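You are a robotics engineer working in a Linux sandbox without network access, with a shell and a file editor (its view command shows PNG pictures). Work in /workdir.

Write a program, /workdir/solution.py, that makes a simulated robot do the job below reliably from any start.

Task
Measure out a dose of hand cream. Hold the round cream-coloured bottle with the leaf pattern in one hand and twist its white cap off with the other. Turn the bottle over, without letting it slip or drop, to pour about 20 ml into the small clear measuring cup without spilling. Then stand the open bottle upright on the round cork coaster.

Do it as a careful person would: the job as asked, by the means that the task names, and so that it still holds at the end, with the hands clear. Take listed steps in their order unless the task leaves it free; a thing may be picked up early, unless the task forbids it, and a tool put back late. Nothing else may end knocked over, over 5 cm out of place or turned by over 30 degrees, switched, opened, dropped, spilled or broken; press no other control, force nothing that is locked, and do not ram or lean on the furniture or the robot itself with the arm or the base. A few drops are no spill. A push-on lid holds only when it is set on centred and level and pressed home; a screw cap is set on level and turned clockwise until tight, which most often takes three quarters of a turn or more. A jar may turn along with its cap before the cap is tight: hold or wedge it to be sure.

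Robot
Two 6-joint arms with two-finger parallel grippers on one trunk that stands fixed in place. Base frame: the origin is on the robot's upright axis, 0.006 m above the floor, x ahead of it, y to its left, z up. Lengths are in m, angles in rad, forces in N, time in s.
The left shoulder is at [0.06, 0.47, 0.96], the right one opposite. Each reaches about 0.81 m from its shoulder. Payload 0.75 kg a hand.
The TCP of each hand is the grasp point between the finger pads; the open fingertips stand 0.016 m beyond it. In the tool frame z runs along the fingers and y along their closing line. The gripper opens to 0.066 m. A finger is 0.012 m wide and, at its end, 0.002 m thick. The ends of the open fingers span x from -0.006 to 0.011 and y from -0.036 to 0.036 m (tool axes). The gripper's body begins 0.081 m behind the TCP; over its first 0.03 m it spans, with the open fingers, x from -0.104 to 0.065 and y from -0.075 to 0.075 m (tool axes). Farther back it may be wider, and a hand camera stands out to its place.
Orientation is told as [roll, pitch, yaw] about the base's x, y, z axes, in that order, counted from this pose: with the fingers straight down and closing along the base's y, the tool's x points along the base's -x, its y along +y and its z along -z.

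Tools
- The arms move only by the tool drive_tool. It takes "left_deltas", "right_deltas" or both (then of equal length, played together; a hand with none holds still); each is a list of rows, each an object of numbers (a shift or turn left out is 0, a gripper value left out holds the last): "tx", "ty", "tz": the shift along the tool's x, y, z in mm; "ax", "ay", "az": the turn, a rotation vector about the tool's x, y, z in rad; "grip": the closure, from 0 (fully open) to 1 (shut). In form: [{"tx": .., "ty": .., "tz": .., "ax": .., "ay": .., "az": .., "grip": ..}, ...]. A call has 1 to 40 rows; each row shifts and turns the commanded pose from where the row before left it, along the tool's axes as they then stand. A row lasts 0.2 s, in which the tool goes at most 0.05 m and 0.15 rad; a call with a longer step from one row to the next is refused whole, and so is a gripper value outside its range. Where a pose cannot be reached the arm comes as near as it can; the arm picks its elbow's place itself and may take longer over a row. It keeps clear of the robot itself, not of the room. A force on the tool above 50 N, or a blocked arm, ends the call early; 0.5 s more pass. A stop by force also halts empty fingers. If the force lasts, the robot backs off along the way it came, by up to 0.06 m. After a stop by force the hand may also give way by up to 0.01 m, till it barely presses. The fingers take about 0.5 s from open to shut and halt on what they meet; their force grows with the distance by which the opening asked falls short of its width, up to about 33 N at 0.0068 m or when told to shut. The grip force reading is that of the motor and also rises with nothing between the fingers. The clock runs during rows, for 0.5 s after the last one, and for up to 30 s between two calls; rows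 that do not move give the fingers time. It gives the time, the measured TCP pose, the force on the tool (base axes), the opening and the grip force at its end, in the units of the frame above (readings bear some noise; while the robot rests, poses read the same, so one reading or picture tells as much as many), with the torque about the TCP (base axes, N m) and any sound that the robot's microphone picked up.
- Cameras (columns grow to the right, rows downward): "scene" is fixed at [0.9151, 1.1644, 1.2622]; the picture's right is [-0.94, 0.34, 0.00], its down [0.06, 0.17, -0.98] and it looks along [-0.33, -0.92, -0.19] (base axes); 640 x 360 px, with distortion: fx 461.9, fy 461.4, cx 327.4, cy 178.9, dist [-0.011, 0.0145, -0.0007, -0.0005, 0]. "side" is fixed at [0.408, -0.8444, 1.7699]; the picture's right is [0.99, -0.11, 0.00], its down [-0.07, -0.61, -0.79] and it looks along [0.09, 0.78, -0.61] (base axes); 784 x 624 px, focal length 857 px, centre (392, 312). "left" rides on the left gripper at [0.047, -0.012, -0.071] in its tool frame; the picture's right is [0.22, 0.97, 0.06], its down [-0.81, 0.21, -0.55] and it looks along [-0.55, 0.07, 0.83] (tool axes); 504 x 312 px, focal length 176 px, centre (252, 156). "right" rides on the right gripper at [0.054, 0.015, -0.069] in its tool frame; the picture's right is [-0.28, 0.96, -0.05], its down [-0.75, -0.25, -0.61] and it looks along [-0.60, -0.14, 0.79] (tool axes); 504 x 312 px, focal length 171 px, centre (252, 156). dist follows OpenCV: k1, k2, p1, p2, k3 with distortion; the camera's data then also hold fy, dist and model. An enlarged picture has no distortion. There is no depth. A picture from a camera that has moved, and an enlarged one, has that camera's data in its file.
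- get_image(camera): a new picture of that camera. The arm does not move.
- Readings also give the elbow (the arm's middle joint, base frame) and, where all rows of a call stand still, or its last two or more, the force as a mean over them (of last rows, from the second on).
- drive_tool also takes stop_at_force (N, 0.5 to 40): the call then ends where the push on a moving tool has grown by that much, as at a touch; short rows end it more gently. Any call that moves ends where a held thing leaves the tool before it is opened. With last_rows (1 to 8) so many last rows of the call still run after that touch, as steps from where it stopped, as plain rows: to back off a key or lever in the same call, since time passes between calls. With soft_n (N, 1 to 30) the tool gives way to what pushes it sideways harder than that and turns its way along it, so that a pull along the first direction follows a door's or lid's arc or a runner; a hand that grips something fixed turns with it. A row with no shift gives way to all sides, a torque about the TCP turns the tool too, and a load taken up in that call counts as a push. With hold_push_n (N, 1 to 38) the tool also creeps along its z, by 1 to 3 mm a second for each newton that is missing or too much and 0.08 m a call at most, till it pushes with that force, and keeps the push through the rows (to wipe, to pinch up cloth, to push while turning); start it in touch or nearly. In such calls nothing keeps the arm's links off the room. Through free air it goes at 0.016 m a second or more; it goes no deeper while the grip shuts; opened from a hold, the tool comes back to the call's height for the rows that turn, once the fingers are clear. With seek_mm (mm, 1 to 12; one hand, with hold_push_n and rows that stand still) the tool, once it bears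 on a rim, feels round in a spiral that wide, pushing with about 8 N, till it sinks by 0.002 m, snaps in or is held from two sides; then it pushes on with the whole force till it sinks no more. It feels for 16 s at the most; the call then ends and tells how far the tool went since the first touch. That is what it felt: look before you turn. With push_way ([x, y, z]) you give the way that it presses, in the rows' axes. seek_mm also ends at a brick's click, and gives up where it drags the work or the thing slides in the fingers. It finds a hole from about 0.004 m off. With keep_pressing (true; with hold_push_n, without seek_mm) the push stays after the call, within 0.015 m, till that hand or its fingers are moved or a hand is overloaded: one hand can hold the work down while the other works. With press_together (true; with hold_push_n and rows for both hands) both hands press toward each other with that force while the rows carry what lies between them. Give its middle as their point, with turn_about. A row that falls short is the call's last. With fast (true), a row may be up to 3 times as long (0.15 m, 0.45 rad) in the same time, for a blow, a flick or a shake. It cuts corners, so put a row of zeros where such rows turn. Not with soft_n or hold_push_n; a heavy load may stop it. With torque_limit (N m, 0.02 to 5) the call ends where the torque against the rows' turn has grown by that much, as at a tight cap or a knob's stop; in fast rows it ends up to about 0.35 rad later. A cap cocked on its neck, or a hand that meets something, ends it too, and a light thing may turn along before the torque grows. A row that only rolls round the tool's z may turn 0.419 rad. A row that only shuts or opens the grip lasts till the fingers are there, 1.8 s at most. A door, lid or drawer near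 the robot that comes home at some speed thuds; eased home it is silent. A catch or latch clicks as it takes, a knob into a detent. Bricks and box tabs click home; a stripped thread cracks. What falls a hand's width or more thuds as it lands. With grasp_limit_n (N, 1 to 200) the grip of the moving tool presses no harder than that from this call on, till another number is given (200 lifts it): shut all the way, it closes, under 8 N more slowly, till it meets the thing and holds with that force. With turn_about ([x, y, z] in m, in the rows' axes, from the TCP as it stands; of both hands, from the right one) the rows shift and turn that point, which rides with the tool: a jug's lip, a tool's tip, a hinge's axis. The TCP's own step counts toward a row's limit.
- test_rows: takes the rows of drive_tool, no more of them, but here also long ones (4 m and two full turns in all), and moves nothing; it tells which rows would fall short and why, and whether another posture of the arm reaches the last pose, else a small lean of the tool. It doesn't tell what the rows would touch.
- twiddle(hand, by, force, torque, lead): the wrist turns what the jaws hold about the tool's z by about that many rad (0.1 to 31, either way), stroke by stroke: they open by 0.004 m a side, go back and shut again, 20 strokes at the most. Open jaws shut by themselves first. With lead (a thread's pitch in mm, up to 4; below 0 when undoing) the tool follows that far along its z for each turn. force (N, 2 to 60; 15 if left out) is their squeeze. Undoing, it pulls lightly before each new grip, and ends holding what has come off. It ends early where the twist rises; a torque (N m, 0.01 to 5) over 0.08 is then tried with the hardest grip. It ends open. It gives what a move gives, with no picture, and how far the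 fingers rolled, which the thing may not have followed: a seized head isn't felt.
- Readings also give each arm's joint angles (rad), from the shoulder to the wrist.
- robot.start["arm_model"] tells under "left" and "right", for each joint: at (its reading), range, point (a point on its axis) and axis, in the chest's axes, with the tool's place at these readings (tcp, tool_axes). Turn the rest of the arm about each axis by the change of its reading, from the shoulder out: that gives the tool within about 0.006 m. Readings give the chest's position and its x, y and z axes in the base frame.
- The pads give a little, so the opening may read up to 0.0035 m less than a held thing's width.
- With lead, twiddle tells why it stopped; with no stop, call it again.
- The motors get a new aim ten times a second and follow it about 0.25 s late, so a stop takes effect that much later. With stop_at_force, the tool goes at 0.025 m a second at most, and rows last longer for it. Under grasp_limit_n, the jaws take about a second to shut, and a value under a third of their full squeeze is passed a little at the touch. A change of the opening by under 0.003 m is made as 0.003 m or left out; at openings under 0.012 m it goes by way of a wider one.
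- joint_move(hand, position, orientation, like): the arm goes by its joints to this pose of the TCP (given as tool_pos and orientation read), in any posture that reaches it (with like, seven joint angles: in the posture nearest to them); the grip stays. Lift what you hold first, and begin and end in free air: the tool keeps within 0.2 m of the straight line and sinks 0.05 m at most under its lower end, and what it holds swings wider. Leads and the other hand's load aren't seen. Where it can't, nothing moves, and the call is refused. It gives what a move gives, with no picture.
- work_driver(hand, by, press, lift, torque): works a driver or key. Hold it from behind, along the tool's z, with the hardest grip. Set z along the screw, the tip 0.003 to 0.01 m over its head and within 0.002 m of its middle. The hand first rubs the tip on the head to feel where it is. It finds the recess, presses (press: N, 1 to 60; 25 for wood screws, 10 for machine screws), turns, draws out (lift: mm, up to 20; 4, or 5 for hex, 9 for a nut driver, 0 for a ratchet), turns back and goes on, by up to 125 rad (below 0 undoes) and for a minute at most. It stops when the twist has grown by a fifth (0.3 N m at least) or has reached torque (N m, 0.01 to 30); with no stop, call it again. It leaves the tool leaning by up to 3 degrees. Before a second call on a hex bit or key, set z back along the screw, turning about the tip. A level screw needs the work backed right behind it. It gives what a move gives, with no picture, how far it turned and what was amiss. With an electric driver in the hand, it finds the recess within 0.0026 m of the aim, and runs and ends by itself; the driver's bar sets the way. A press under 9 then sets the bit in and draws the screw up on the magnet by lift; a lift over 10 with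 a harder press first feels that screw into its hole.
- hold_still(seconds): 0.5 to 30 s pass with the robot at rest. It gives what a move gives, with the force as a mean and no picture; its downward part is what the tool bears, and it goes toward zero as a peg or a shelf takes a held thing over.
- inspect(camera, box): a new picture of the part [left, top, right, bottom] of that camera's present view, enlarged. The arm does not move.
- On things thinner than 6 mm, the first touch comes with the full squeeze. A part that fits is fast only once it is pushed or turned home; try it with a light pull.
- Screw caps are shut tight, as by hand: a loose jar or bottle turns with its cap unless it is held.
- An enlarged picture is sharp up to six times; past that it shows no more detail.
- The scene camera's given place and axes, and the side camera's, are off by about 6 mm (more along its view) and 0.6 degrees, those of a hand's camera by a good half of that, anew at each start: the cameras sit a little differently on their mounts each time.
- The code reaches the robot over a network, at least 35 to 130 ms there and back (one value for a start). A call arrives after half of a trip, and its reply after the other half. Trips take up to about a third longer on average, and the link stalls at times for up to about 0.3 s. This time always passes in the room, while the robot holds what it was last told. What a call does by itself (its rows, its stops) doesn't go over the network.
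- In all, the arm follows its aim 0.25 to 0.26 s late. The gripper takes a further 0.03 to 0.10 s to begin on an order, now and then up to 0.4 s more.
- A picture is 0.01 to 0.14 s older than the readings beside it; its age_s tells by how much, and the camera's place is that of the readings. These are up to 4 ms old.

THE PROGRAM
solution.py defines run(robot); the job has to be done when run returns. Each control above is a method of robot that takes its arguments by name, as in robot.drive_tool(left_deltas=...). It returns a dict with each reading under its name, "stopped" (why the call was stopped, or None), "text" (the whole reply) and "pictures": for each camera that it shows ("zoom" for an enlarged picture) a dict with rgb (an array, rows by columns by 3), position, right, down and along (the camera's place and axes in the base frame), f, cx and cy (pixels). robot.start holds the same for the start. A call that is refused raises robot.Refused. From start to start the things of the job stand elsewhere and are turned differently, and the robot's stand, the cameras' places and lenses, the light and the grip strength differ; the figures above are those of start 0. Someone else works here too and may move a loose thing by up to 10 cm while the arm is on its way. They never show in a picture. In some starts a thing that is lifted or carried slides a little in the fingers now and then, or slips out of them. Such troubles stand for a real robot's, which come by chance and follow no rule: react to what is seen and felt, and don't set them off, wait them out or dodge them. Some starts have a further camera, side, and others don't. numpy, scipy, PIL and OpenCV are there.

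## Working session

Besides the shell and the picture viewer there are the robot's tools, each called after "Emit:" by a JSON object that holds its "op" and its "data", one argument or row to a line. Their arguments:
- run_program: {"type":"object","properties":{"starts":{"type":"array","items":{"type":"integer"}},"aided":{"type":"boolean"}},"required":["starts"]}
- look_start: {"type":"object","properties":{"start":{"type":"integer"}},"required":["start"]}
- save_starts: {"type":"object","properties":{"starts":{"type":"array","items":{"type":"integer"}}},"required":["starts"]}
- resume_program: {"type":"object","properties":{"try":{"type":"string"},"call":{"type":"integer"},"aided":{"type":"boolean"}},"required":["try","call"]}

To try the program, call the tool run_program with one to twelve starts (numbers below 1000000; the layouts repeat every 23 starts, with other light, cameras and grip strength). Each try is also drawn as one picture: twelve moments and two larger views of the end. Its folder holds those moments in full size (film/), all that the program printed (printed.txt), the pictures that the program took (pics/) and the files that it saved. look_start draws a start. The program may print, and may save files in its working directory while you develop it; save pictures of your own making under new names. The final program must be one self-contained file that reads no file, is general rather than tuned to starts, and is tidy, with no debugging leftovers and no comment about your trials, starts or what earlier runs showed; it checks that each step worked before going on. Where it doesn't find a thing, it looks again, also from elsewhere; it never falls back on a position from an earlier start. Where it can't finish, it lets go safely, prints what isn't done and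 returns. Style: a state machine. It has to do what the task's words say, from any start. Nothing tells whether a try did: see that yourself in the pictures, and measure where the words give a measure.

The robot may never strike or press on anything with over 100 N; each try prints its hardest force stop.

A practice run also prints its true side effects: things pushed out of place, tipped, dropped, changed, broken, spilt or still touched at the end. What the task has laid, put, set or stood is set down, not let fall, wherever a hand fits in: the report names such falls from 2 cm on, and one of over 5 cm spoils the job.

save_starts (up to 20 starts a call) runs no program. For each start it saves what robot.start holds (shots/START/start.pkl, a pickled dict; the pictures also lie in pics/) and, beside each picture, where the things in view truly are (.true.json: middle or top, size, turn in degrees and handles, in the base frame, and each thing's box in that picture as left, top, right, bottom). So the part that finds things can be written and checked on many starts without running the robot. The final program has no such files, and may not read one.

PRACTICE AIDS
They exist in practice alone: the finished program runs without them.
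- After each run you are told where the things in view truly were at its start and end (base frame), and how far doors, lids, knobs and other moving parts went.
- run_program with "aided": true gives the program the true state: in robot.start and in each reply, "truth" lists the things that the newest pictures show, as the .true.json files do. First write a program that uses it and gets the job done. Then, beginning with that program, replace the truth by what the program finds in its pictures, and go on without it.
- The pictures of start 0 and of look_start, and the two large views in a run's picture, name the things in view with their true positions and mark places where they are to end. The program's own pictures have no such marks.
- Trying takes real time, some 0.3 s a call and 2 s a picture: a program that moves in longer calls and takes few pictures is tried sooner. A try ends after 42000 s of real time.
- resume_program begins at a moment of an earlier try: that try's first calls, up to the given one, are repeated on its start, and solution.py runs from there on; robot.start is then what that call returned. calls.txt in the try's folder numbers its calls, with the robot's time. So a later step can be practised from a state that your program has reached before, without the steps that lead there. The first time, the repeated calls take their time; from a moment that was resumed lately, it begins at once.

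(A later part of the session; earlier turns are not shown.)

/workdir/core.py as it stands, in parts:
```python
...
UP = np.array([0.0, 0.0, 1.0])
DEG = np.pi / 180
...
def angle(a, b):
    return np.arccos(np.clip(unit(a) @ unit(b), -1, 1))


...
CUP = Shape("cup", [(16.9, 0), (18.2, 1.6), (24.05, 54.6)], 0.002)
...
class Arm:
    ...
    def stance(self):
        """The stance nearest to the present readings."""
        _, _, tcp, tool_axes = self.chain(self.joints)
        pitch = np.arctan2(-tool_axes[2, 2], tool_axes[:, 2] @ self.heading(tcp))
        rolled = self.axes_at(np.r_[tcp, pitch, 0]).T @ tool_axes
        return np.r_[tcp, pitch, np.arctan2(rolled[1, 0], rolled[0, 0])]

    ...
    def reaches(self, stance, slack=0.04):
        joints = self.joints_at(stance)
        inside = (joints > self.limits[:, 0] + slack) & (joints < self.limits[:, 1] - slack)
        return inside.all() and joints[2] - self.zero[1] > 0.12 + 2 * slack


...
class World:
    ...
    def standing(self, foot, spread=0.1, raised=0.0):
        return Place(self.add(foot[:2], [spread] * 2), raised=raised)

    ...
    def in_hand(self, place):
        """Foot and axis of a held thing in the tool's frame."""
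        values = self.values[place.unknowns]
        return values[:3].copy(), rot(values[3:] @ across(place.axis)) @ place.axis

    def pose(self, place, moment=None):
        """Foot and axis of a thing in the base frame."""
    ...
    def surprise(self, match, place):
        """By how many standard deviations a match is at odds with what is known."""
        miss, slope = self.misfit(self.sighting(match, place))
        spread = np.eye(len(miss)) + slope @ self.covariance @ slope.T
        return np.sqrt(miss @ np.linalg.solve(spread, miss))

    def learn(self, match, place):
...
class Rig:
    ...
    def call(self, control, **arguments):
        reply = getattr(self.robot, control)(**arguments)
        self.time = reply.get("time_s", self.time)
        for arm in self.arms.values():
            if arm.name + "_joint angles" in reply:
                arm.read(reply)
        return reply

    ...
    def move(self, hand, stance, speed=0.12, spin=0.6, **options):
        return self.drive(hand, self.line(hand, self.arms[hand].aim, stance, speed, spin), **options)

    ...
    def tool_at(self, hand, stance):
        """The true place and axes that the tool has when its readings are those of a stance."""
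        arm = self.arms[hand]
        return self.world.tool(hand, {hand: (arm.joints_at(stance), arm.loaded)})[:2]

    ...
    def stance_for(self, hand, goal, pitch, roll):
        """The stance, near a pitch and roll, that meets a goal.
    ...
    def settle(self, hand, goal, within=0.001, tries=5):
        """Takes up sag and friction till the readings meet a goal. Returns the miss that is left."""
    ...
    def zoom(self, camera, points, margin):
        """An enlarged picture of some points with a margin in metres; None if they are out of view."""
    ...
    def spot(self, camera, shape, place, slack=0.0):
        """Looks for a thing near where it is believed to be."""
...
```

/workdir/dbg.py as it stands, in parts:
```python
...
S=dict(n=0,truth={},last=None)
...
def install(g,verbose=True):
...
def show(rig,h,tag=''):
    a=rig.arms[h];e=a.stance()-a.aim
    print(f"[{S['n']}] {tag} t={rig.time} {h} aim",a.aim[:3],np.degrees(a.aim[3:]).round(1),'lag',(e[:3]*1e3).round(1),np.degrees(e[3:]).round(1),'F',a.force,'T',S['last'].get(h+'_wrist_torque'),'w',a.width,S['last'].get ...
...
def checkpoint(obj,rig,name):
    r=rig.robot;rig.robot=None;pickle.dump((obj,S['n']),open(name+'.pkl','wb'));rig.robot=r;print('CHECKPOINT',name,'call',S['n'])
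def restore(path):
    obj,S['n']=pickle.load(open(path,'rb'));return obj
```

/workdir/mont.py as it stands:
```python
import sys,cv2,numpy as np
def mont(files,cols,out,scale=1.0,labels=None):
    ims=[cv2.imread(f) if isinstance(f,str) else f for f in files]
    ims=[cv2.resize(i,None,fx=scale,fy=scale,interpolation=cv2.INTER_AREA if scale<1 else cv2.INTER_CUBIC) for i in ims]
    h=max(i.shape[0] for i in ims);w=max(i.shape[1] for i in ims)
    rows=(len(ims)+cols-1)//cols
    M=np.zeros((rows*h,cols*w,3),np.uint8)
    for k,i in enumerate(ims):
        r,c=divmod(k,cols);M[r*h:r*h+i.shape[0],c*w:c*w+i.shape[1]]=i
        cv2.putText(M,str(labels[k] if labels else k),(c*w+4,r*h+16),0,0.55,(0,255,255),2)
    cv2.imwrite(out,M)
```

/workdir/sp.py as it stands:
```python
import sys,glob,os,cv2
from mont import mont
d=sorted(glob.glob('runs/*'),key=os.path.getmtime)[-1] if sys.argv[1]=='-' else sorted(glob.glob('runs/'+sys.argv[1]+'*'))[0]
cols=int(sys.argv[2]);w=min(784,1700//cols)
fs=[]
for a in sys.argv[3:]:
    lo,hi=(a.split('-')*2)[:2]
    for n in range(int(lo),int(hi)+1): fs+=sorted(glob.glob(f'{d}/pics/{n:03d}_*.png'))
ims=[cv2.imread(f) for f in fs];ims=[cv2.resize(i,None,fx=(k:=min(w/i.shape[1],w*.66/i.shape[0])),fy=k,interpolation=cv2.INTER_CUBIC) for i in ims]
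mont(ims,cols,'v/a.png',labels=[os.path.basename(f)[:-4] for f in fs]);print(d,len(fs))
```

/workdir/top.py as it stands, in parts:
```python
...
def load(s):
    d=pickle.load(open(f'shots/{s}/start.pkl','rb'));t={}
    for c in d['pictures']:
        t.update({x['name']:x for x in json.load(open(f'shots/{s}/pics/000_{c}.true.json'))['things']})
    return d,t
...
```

View /workdir/v/a.png

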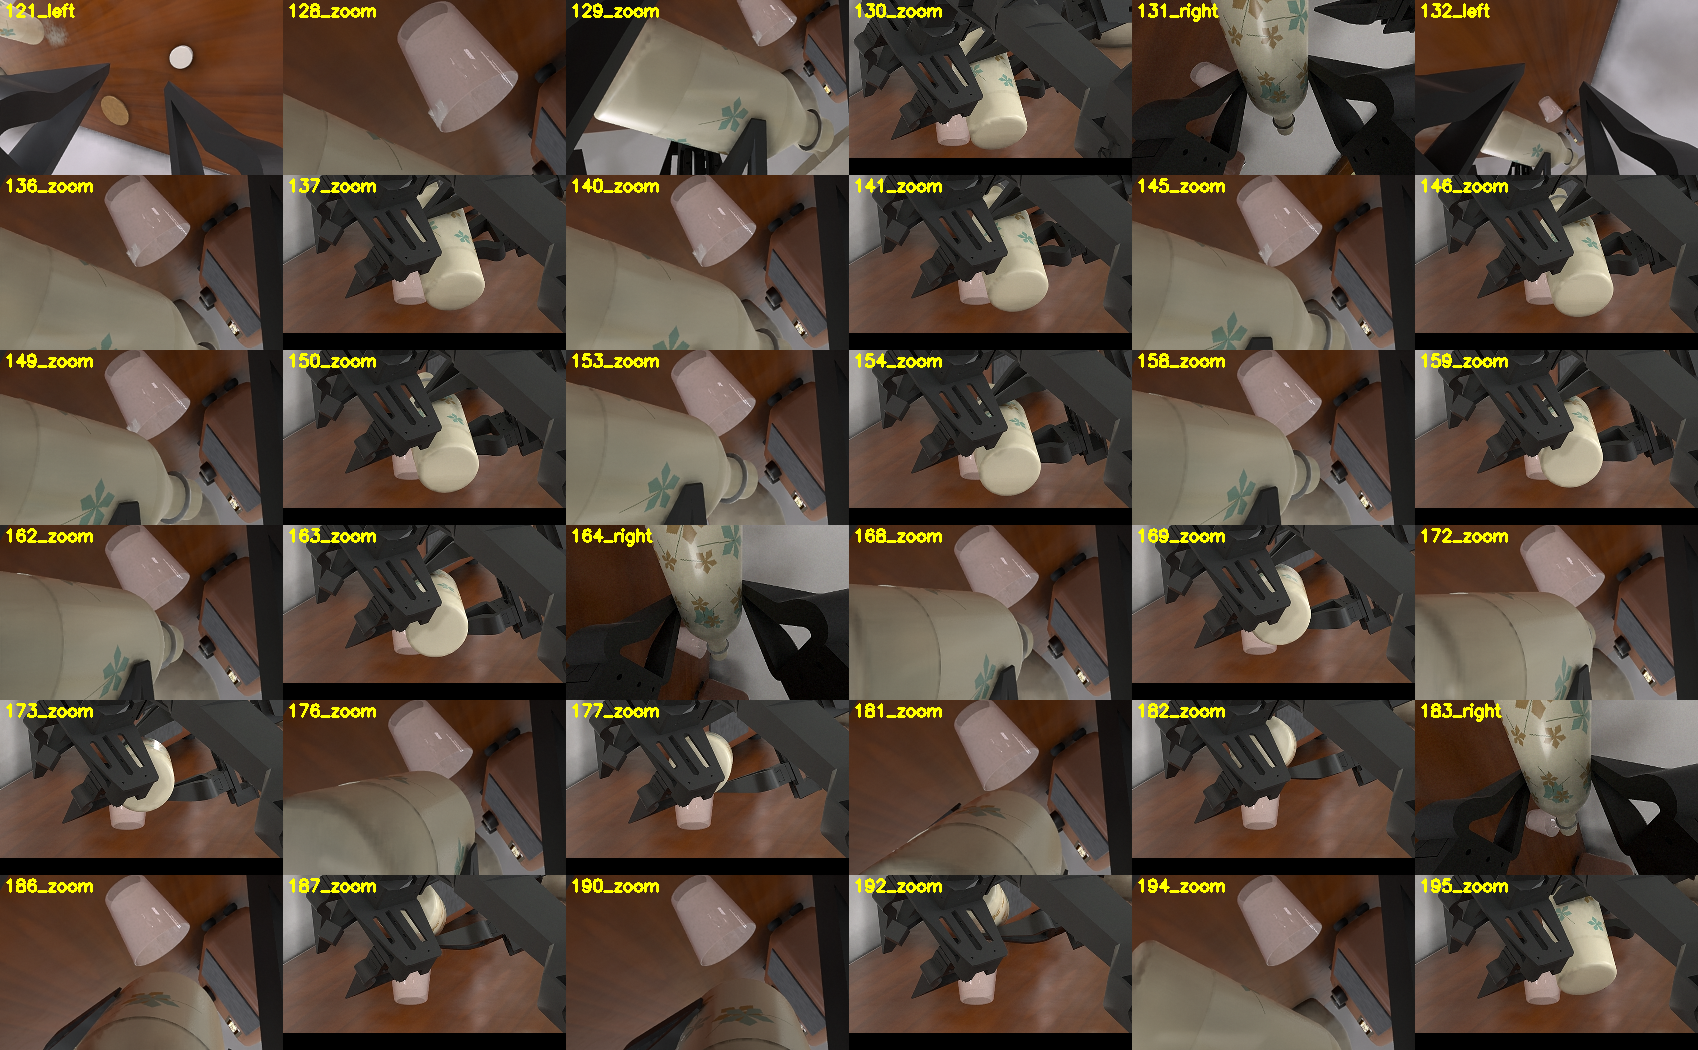

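```bash
cd /workdir && head -5 runs/012_start1/joints.txt; sed -n '100,108p' runs/012_start1/calls.txt | cut -c1-400; python3 - <<'E'
import json
for n in(121,132):print(json.load(open(f'/workdir/runs/012_start1/pics/{n}_left.json')))
E
ls runs/012_start1/film
```

```text
103 1 1 0.5293 0.4099 1.6413 0.0 -0.165 0.1742 0.5333 0.4316 1.6604 0.0055 -0.1588 0.1637 -9.6 -4.9 -6.5
104 1 1 0.5853 0.423 1.6271 0.0 -0.1765 0.7026 0.5829 0.4321 1.6483 0.0103 -0.1703 0.6852 -13.7 -7.3 0.9
105 1 1 0.6133 0.4637 1.6183 0.0 -0.1982 0.9668 0.6118 0.471 1.6378 0.0107 -0.1846 0.9491 -12.6 -8.4 1.2
106 0 0 0.6725 0.6661 1.2215 0.0 0.2068 -1.3963 0.6633 1.1914 0.0146 -0.0033 1.2059 -1.3235 -5.5 4.5 3.7
112 1 1 0.6175 0.4791 1.6078 0.0 -0.2071 1.0519 0.6166 0.488 1.6273 0.0049 -0.1981 1.0415 -13.6 -8.3 1.3
100 105.0 s drive_tool
101 105.0 s get_image
102 107.4 s joint_move
103 110.2 s drive_tool
104 112.0 s drive_tool
105 113.3 s drive_tool
106 117.1 s drive_tool
107 117.2 s inspect
108 117.3 s inspect
{'position': [0.5401, 0.3136, 1.0624], 'right': [0.0788, 0.8652, -0.4952], 'down': [0.9188, 0.1296, 0.3728], 'along': [0.3867, -0.4843, -0.7848], 'f': 189.1, 'cx': 252.0, 'cy': 156.0, 'age_s': 0.111}
{'position': [0.5981, 0.1109, 1.0133], 'right': [0.839, 0.0069, 0.544], 'down': [-0.465, -0.5102, 0.7236], 'along': [0.2825, -0.86, -0.4249], 'f': 189.1, 'cx': 252.0, 'cy': 156.0, 'age_s': 0.114}
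00_105s.png
01_112s.png
02_112s.png
03_119s.png
04_127s.png
05_134s.png
06_134s.png
07_142s.png
08_150s.png
09_158s.png
10_158s.png
11_161s.png
```

View /workdir/runs/012_start1/film.png

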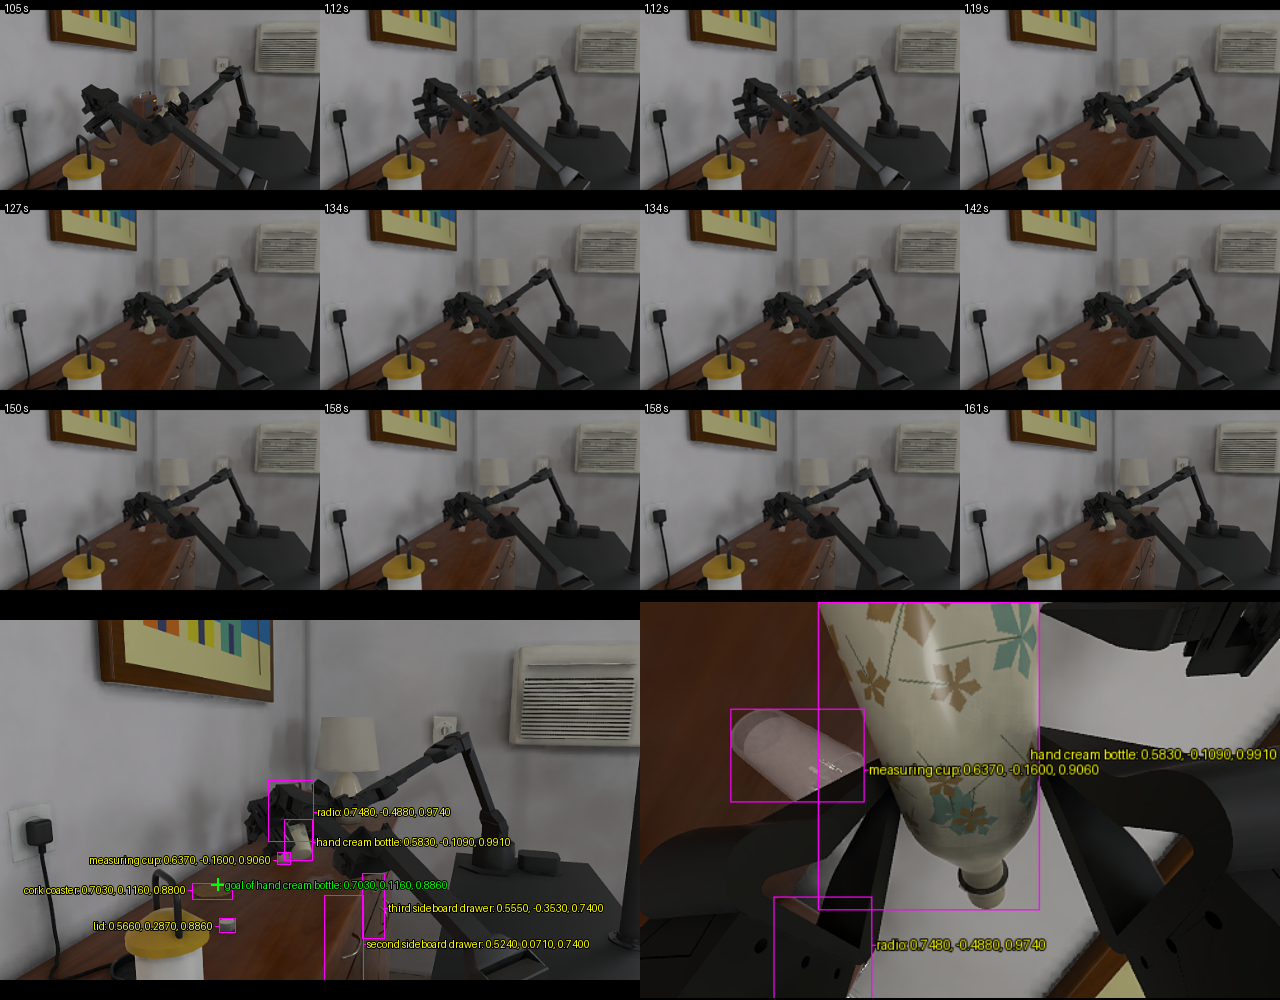

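```bash
cd /workdir && cat > solution.py <<'E'
import sys; sys.path.insert(0,'/workdir')
import core,dbg,time
from core import *
from dbg import show,truth
dbg.install(vars(core))
def run(robot):
    rig,th,held=dbg.restore('/workdir/runs/012_start1/pour.pkl');rig.robot=robot;W=rig.world
    P,Q='right','left';p,q=rig.arms[P],rig.arms[Q]
    def look(cam,shape,place):
        m=rig.spot(cam,shape,place)
        if m.seen>.5 and m.share>.6 and W.surprise(m,place)<10: W.learn(m,place)
    def go(h,goal,pitch,roll,**k):
        a=rig.arms[h];s=rig.stance_for(h,goal,pitch,roll);t=s+a.aim-a.stance();assert a.reaches(t);rig.move(h,t,**k)
    th['cup']=CUP,W.standing(np.array([.638,-.158]),.005);look(Q,*th['cup'])
    C=W.pose(th['cup'][1])[0]
    f,u=W.in_hand(held)
    def goal(roll):
        return (f+u*.167,C+UP*.082,None,None)
    for roll in(70,90,115):
        go(P,(f+u*.167,C+UP*.12,None,None),12*DEG,roll*DEG)
    pts=np.array([C,C+UP*.1])
    for roll in range(115,171,5):
        go(P,goal(roll*DEG),8*DEG,roll*DEG,spin=.2);print(rig.settle(P,goal(roll*DEG),.004,0));r=rig.call('hold_still',seconds=1.0);show(rig,P)
        print(dbg.S['truth']['hand cream bottle']['tilt'],dbg.S['truth']['measuring cup'])
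        rig.zoom(Q,pts,.01);rig.zoom('scene',pts,.01);rig.zoom(P,pts,.03)
    print(r['text'])
    rig.call('hold_still',seconds=5.0);rig.zoom(Q,pts,.01);rig.zoom('scene',pts,.01);rig.zoom('side',pts,.01)
    go(P,goal(100*DEG),8*DEG,100*DEG);rig.zoom(Q,pts,.01);rig.zoom('scene',pts,.01);rig.zoom('side',pts,.01)
E
```

```text
(no output)
```

Emit:
{"op": "resume_program", "data": {
  "try": "012_start1",
  "call": 111,
  "aided": true
}}

```text
start 1: the program ran to its end; ended at 169 s after 72 calls; force stops 0; side effects: cream pump tipped; spilled 77 ml or g; cream pump is still touched; something was spilt; picture: runs/013_start1/film.png
truly, at the start (base frame, m): hand cream bottle middle [0.473, -0.033, 0.962], turned -23.0 degrees; measuring cup middle [0.62, -0.16, 0.906], turned 147.0 degrees; cork coaster middle [0.703, 0.116, 0.88], turned 76.0 degrees; lid middle [0.473, -0.033, 1.041], turned -23.0 degrees
truly, at the end (base frame, m): hand cream bottle middle [0.603, -0.087, 1.01], turned 53.0 degrees; measuring cup middle [0.637, -0.16, 0.906], turned 138.0 degrees; cork coaster middle [0.703, 0.116, 0.88], turned 76.0 degrees; second sideboard drawer middle [0.524, 0.071, 0.74], slid to 0.0 (shut 0.0, open 0.288); lid middle [0.566, 0.287, 0.886], turned -168.0 degrees; third sideboard drawer middle [0.555, -0.353, 0.74], slid to 0.0 (shut 0.0, open 0.288); radio middle [0.748, -0.488, 0.974], turned -91.0 degrees
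truly, parts that move: second sideboard drawer slides from 0 (shut) to 288 (open) mm: 0 at the start, 0 to 0 on the way, 0 at the end; first sideboard drawer slides from 0 (shut) to 288 (open) mm: 0 at the start, 0 to 0 on the way, 0 at the end; lantern switch turns from -7 (shut) to 7 (open) degrees: -7 at the start, -7 to -7 on the way, -7 at the end; third sideboard drawer slides from 0 (shut) to 288 (open) mm: 0 at the start, 0 to 0 on the way, 0 at the end; radio volume knob turns from 0 (shut) to 270 (open) degrees: 0 at the start, 0 to 0 on the way, 0 at the end; radio tuning knob turns from 0 (shut) to 270 (open) degrees: 0 at the start, 0 to 0 on the way, 0 at the end
.7 -42.8] [ 3.7 -0.1] F [ 2.73  3.23 -9.59] T [0.2, -0.28, -0.01] w 0.0545 29.0 q [-0.   -0.31  2.62]
145 {'name': 'measuring cup', 'centre': [0.637, -0.16, 0.906], 'size': [0.048, 0.047, 0.055], 'yaw': 138.0, 'tilt': 0, 'foot_top_z': [0.878, 0.933]}
[0.     0.0001 0.0008]
[157]  t=150.3 right aim [ 0.6388 -0.1167  1.0722] [  4.3 155. ] lag [  0.2   2.5 -43.4] [4.  0.1] F [ -0.16  -0.4  -10.54] T [0.19, -0.44, 0.05] w 0.0545 28.5 q [ 0.02 -0.29  2.69]
149 {'name': 'measuring cup', 'centre': [0.637, -0.16, 0.906], 'size': [0.048, 0.047, 0.055], 'yaw': 138.0, 'tilt': 0, 'foot_top_z': [0.878, 0.933]}
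[-0.     -0.0004  0.0001]
[162]  t=153.6 right aim [ 0.6423 -0.1218  1.0755] [  4.  159.9] lag [  0.3   2.8 -43.5] [4.  0.2] F [ 2.99  1.65 -7.72] T [-0.27, 0.31, 0.04] w 0.0545 29.3 q [ 0.01 -0.29  2.78]
153 {'name': 'measuring cup', 'centre': [0.637, -0.16, 0.906], 'size': [0.048, 0.047, 0.055], 'yaw': 138.0, 'tilt': 0, 'foot_top_z': [0.878, 0.933]}
[-0.0008  0.0005 -0.0003]
[167]  t=156.7 right aim [ 0.646  -0.1279  1.0779] [  4.  164.9] lag [  0.8   2.6 -43.2] [ 3.8 -0.2] F [ 2.07  2.71 -9.27] T [0.08, -0.04, -0.01] w 0.0545 29.0 q [-0.01 -0.28  2.88]
157 {'name': 'measuring cup', 'centre': [0.637, -0.16, 0.906], 'size': [0.048, 0.047, 0.055], 'yaw': 138.0, 'tilt': 0, 'foot_top_z': [0.878, 0.933]}
[ 0.0003 -0.0005  0.0002]
[172]  t=159.8 right aim [ 0.6495 -0.1335  1.079 ] [  4.2 170.2] lag [  0.7   3.2 -43.2] [ 3.9 -0. ] F [ -0.34  -0.52 -10.5 ] T [0.14, -0.39, 0.05] w 0.0545 29.2 q [ 0.02 -0.27  2.95]
160 {'name': 'measuring cup', 'centre': [0.637, -0.16, 0.906], 'size': [0.048, 0.047, 0.055], 'yaw': 138.0, 'tilt': 0, 'foot_top_z': [0.878, 0.933]}
time_s: 159.8
left_tool_pos: [0.6229, 0.0307, 0.9742]
left_orientation: [0.714, -0.162, -2.047]
left_contact_force: [-5.0, 4.0, 3.2]
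left_mean force: [-4.94, 4.49, 3.15]
left_wrist_torque: [0.14, 0.34, 0.0]
left_gripper_width: 0.053
left_gripper_force: 0.0
left_joint angles: [0.663, 1.189, 0.0, 0.019, -0.002, 1.204, -1.325]
left_elbow: [0.297, 0.285, 1.0161]
right_tool_pos: [0.6502, -0.1303, 1.0357]
right_orientation: [0.88, 1.348, -1.731]
right_contact_force: [-1.2, -0.1, -10.7]
right_mean force: [-0.34, -0.52, -10.5]
right_wrist_torque: [0.14, -0.39, 0.05]
right_gripper_width: 0.0545
right_gripper_force: 29.2
right_joint angles: [0.524, 0.553, 0.0, 1.431, 0.021, -0.271, 2.948]
right_elbow: [0.24, -0.3663, 1.184]
chest position: [-0.0, -0.0, 0.9601]
chest axes: [[1.0, 0.0, 0.0], [0.0, 1.0, 0.0], [0.0, 0.0, 1.0]]
```

```bash
cd /workdir && grep -E "^[0-9]+ \{|t=" runs/013_start1/printed.txt | cut -c1-20 | paste - - ; ls runs/013_start1/pics/*.png | xargs -n1 basename | tr '\n' ' '; python3 sp.py 013 6 136-260
```

```text
[117]  t=125.4 right	113 {'name': 'measur
[122]  t=128.5 right	117 {'name': 'measur
[127]  t=131.7 right	122 {'name': 'measur
[132]  t=134.8 right	126 {'name': 'measur
[137]  t=137.9 right	131 {'name': 'measur
[142]  t=141.0 right	135 {'name': 'measur
[147]  t=144.1 right	140 {'name': 'measur
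[152]  t=147.2 right	145 {'name': 'measur
[157]  t=150.3 right	149 {'name': 'measur
[162]  t=153.6 right	153 {'name': 'measur
[167]  t=156.7 right	157 {'name': 'measur
[172]  t=159.8 right	160 {'name': 'measur
133_left.png 134_zoom.png 141_zoom.png 142_zoom.png 144_zoom.png 147_zoom.png 148_zoom.png 149_zoom.png 152_zoom.png 153_zoom.png 154_zoom.png 158_zoom.png 159_zoom.png 160_zoom.png 163_zoom.png 164_zoom.png 165_zoom.png 169_zoom.png 170_zoom.png 171_zoom.png 174_zoom.png 175_zoom.png 176_zoom.png 179_zoom.png 180_zoom.png 181_zoom.png 185_zoom.png 186_zoom.png 187_zoom.png 190_zoom.png 191_zoom.png 192_zoom.png 196_zoom.png 197_zoom.png 198_zoom.png 201_zoom.png 202_zoom.png 203_zoom.png 206_zoom.png 207_zoom.png 208_zoom.png 210_zoom.png 211_zoom.png 212_zoom.png runs/013_start1 42
```

View /workdir/v/a.png

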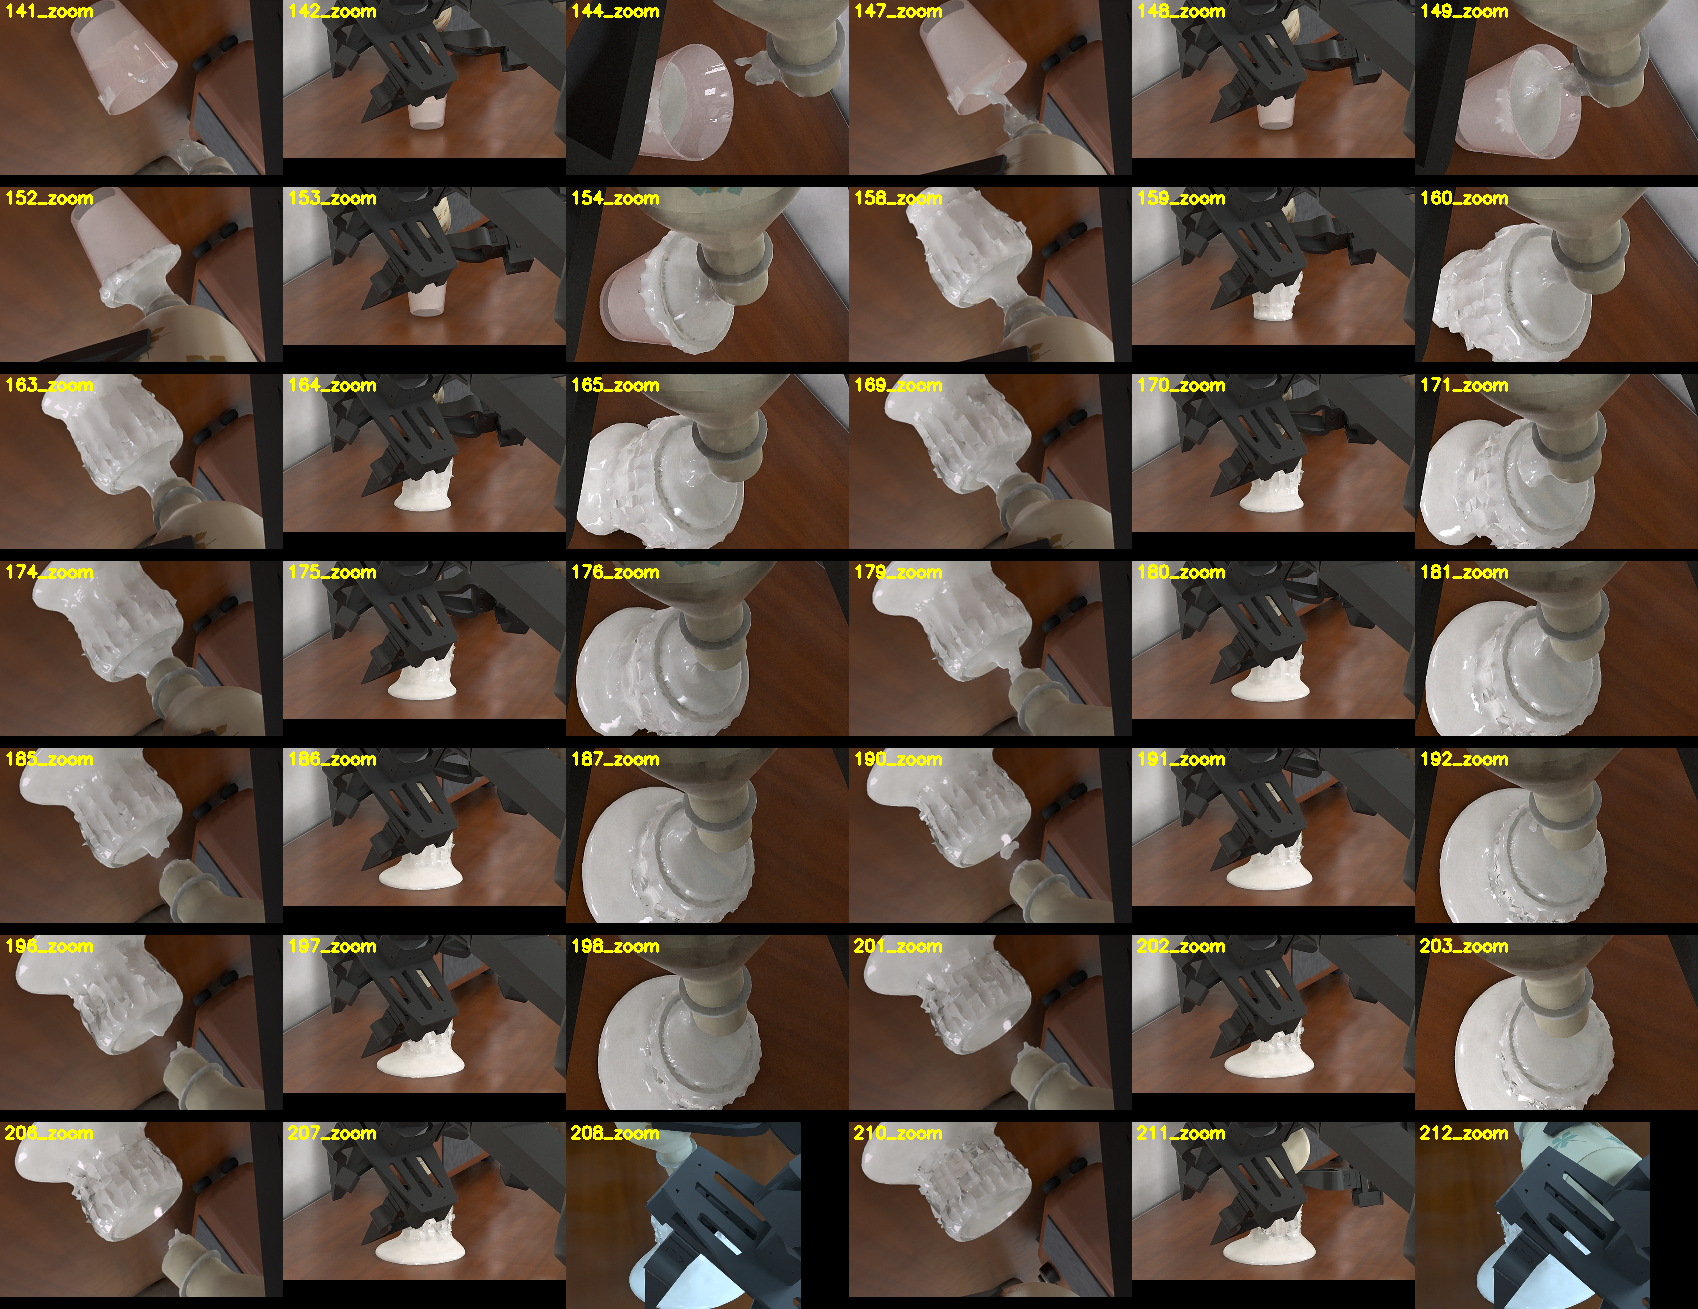

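```bash
cd /workdir && python3 - <<'E'
from mont import mont
fs=[f'runs/012_start1/pics/{n}_zoom.png' for n in(136,172,176,181,186,190,194)]+['runs/012_start1/pics/183_right.png']+[f'runs/013_start1/pics/{n}_zoom.png' for n in(141,144,147,149)]
mont(fs,3,'v/a.png',labels=[f[5:8]+f[-13:-4] for f in fs])
E
```

```text
(no output)
```

View /workdir/v/a.png

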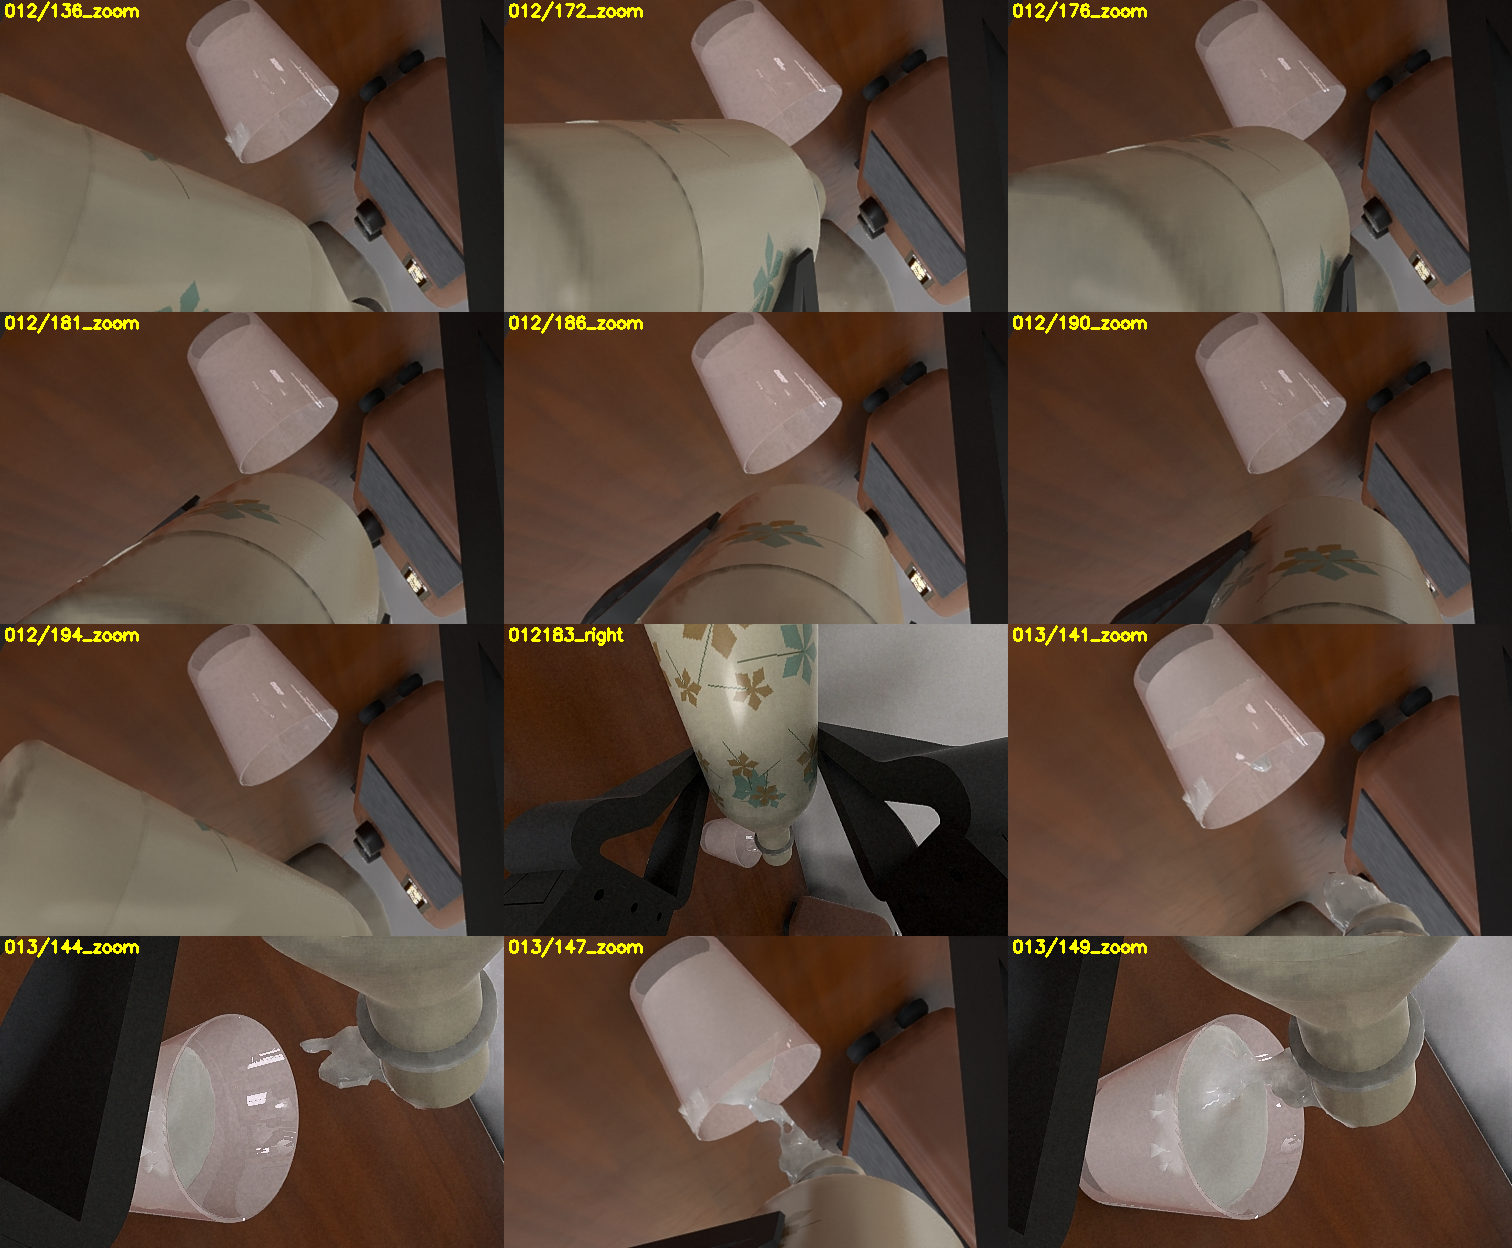

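```bash
cd /workdir && cat > solution.py <<'E'
import sys; sys.path.insert(0,'/workdir')
import core,dbg,time
from core import *
from dbg import show,truth
dbg.install(vars(core))
def run(robot):
    rig,th,held=dbg.restore('/workdir/runs/012_start1/pour.pkl');rig.robot=robot;W=rig.world;dbg.S['n']=110
    P,Q='right','left';p,q=rig.arms[P],rig.arms[Q]
    def look(cam,shape,place):
        m=rig.spot(cam,shape,place)
        if m.seen>.5 and m.share>.6 and W.surprise(m,place)<10: W.learn(m,place)
    def go(h,goal,pitch,roll,**k):
        a=rig.arms[h];s=rig.stance_for(h,goal,pitch,roll);t=s+a.aim-a.stance();assert a.reaches(t);rig.move(h,t,**k)
    th['cup']=CUP,W.standing(np.array([.638,-.158]),.005);look(Q,*th['cup']);look(P,*th['cup'])
    C=W.pose(th['cup'][1])[0]
    f,u=W.in_hand(held);pit=30*DEG
    def rollfor(t):
        rs=np.arange(30,170.)*DEG;return np.interp(t*DEG,[angle(rig.tool_at(P,np.r_[C+UP*.1,pit,r])[1]@u,UP) for r in rs],rs)
    go(P,(f+u*.167,C+UP*.12,None,None),pit,rollfor(70))
    pts=np.array([C,C+UP*.09]);vs=[]
    for t in(76,80,83,86,89,92,95,98,101,101,101,101,85,70,70,50,50):
        g=(f+u*.167,C+UP*max(.082,.167*np.cos(t*DEG)+.05),None,None)
        go(P,g,pit,rollfor(t),spin=.3);print(rig.settle(P,g,.004,0));r=rig.call('hold_still',seconds=1.0);show(rig,P)
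        print(dbg.S['truth']['hand cream bottle']['tilt'],dbg.S['truth']['measuring cup'])
        vs.append((rig.time,rig.zoom(Q,pts,.01),rig.zoom(P,pts,.015)))
    pts=np.array([C,C+UP*.055])
    vs.append([rig.zoom(c,pts,.02) for c in(P,Q,'scene','side')])
    dbg.checkpoint((rig,th,held,vs),rig,'poured')
E
```

```text
(no output)
```

Emit:
{"op": "resume_program", "data": {
  "try": "012_start1",
  "call": 110,
  "aided": true
}}

```text
start 1: the program ran to its end; ended at 170 s after 75 calls; force stops 0; side effects: cream pump tipped; cream pump is still touched; picture: runs/014_start1/film.png
truly, at the start (base frame, m): hand cream bottle middle [0.473, -0.033, 0.962], turned -23.0 degrees; measuring cup middle [0.62, -0.16, 0.906], turned 147.0 degrees; cork coaster middle [0.703, 0.116, 0.88], turned 76.0 degrees; lid middle [0.473, -0.033, 1.041], turned -23.0 degrees
truly, at the end (base frame, m): hand cream bottle middle [0.591, -0.114, 0.985], turned -59.0 degrees; measuring cup middle [0.637, -0.16, 0.906], turned 138.0 degrees; cork coaster middle [0.703, 0.116, 0.88], turned 76.0 degrees; second sideboard drawer middle [0.524, 0.071, 0.74], slid to 0.0 (shut 0.0, open 0.288); lid middle [0.566, 0.287, 0.886], turned -168.0 degrees; third sideboard drawer middle [0.555, -0.353, 0.74], slid to 0.0 (shut 0.0, open 0.288); radio middle [0.748, -0.488, 0.974], turned -91.0 degrees; radio volume knob middle [0.696, -0.539, 0.934], turned to 0.0 degrees (shut 0.0, open 270.0)
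truly, parts that move: second sideboard drawer slides from 0 (shut) to 288 (open) mm: 0 at the start, 0 to 0 on the way, 0 at the end; first sideboard drawer slides from 0 (shut) to 288 (open) mm: 0 at the start, 0 to 0 on the way, 0 at the end; lantern switch turns from -7 (shut) to 7 (open) degrees: -7 at the start, -7 to -7 on the way, -7 at the end; third sideboard drawer slides from 0 (shut) to 288 (open) mm: 0 at the start, 0 to 0 on the way, 0 at the end; radio volume knob turns from 0 (shut) to 270 (open) degrees: 0 at the start, 0 to 0 on the way, 0 at the end; radio tuning knob turns from 0 (shut) to 270 (open) degrees: 0 at the start, 0 to 0 on the way, 0 at the end
01  0.0001 -0.    ]
[155]  t=150.6 right aim [ 0.6188 -0.0804  0.9945] [ 28.3 109.3] lag [ -4.9  -0.7 -17.4] [ 1.6 -0.1] F [-18.89 -11.98  -3.37] T [0.15, -0.46, 0.04] w 0.0547 30.7 q [-0.01  0.19  1.92]
101 {'name': 'measuring cup', 'centre': [0.637, -0.16, 0.906], 'size': [0.048, 0.047, 0.055], 'yaw': 138.0, 'tilt': 0, 'foot_top_z': [0.878, 0.933]}
[-0.0004 -0.0006 -0.0014]
[159]  t=153.1 right aim [ 0.6189 -0.0802  0.9946] [ 28.4 109.3] lag [ -4.6   0.1 -16.2] [ 1.7 -0.2] F [-18.88 -12.04  -3.25] T [0.13, -0.43, 0.02] w 0.0547 30.0 q [-0.    0.21  1.91]
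101 {'name': 'measuring cup', 'centre': [0.637, -0.16, 0.906], 'size': [0.048, 0.047, 0.055], 'yaw': 138.0, 'tilt': 0, 'foot_top_z': [0.878, 0.933]}
[-0.003   0.003   0.0067]
[163]  t=156.9 right aim [ 0.6048 -0.0844  0.9709] [28.3 90.5] lag [ -0.7  -2.9 -22.9] [2.4 0. ] F [9.89 5.85 0.42] T [-0.32, 0.46, -0.06] w 0.0547 30.7 q [-0.03  0.11  1.61]
85 {'name': 'measuring cup', 'centre': [0.637, -0.16, 0.906], 'size': [0.048, 0.047, 0.055], 'yaw': 138.0, 'tilt': 0, 'foot_top_z': [0.878, 0.933]}
[-0.0001 -0.0007  0.0175]
[167]  t=160.6 right aim [ 0.5936 -0.0911  0.9817] [27.5 73. ] lag [ -1.   -2.8 -40.5] [ 3.9 -0.1] F [17.75 13.15 -7.34] T [-0.16, -0.01, -0.01] w 0.0547 30.6 q [-0.    0.09  1.27]
69 {'name': 'measuring cup', 'centre': [0.637, -0.16, 0.906], 'size': [0.048, 0.047, 0.055], 'yaw': 138.0, 'tilt': 0, 'foot_top_z': [0.878, 0.933]}
[ 0.0004 -0.0005  0.0023]
[171]  t=163.0 right aim [ 0.594  -0.0917  0.9996] [26.1 73.1] lag [ -1.4  -2.5 -43.4] [ 4.2 -0.3] F [  4.58   1.81 -11.25] T [0.27, -0.35, -0.02] w 0.0547 30.0 q [-0.02  0.09  1.29]
69 {'name': 'measuring cup', 'centre': [0.637, -0.16, 0.906], 'size': [0.048, 0.047, 0.055], 'yaw': 138.0, 'tilt': 0, 'foot_top_z': [0.878, 0.933]}
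[-0.0007 -0.0054 -0.0055]
[175]  t=167.1 right aim [ 0.5929 -0.1114  1.0278] [25.7 50. ] lag [ -0.3   3.  -38.1] [ 3.4 -0.1] F [15.57 12.08 -6.98] T [0.14, -0.46, 0.02] w 0.0547 30.0 q [0.01 0.13 0.86]
49 {'name': 'measuring cup', 'centre': [0.637, -0.16, 0.906], 'size': [0.048, 0.047, 0.055], 'yaw': 138.0, 'tilt': 0, 'foot_top_z': [0.878, 0.933]}
[-0.0005 -0.0002 -0.0018]
[179]  t=169.6 right aim [ 0.5918 -0.1166  1.0222] [26.6 49.9] lag [  0.3   2.5 -36.1] [ 3.4 -0.3] F [16.64 12.6  -6.86] T [0.16, -0.49, 0.03] w 0.0547 30.2 q [0.   0.13 0.86]
49 {'name': 'measuring cup', 'centre': [0.637, -0.16, 0.906], 'size': [0.048, 0.047, 0.055], 'yaw': 138.0, 'tilt': 0, 'foot_top_z': [0.878, 0.933]}
CHECKPOINT poured call 185
```

```bash
cd /workdir; grep -E "^[0-9]+ \{|t=" runs/014_start1/printed.txt | cut -c1-15 | paste - - | tr '\n' ' '; python3 sp.py 014 6 136-260
```

```text
[115]  t=122.4 	76 {'name': 'me [119]  t=125.3 	80 {'name': 'me [123]  t=128.2 	83 {'name': 'me [127]  t=131.1 	86 {'name': 'me [131]  t=134.1 	88 {'name': 'me [135]  t=137.0 	92 {'name': 'me [139]  t=139.9 	95 {'name': 'me [143]  t=142.7 	98 {'name': 'me [147]  t=145.6 	101 {'name': 'm [151]  t=148.1 	101 {'name': 'm [155]  t=150.6 	101 {'name': 'm [159]  t=153.1 	101 {'name': 'm [163]  t=156.9 	85 {'name': 'me [167]  t=160.6 	69 {'name': 'me [171]  t=163.0 	69 {'name': 'me [175]  t=167.1 	49 {'name': 'me [179]  t=169.6 	49 {'name': 'me runs/014_start1 38
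```

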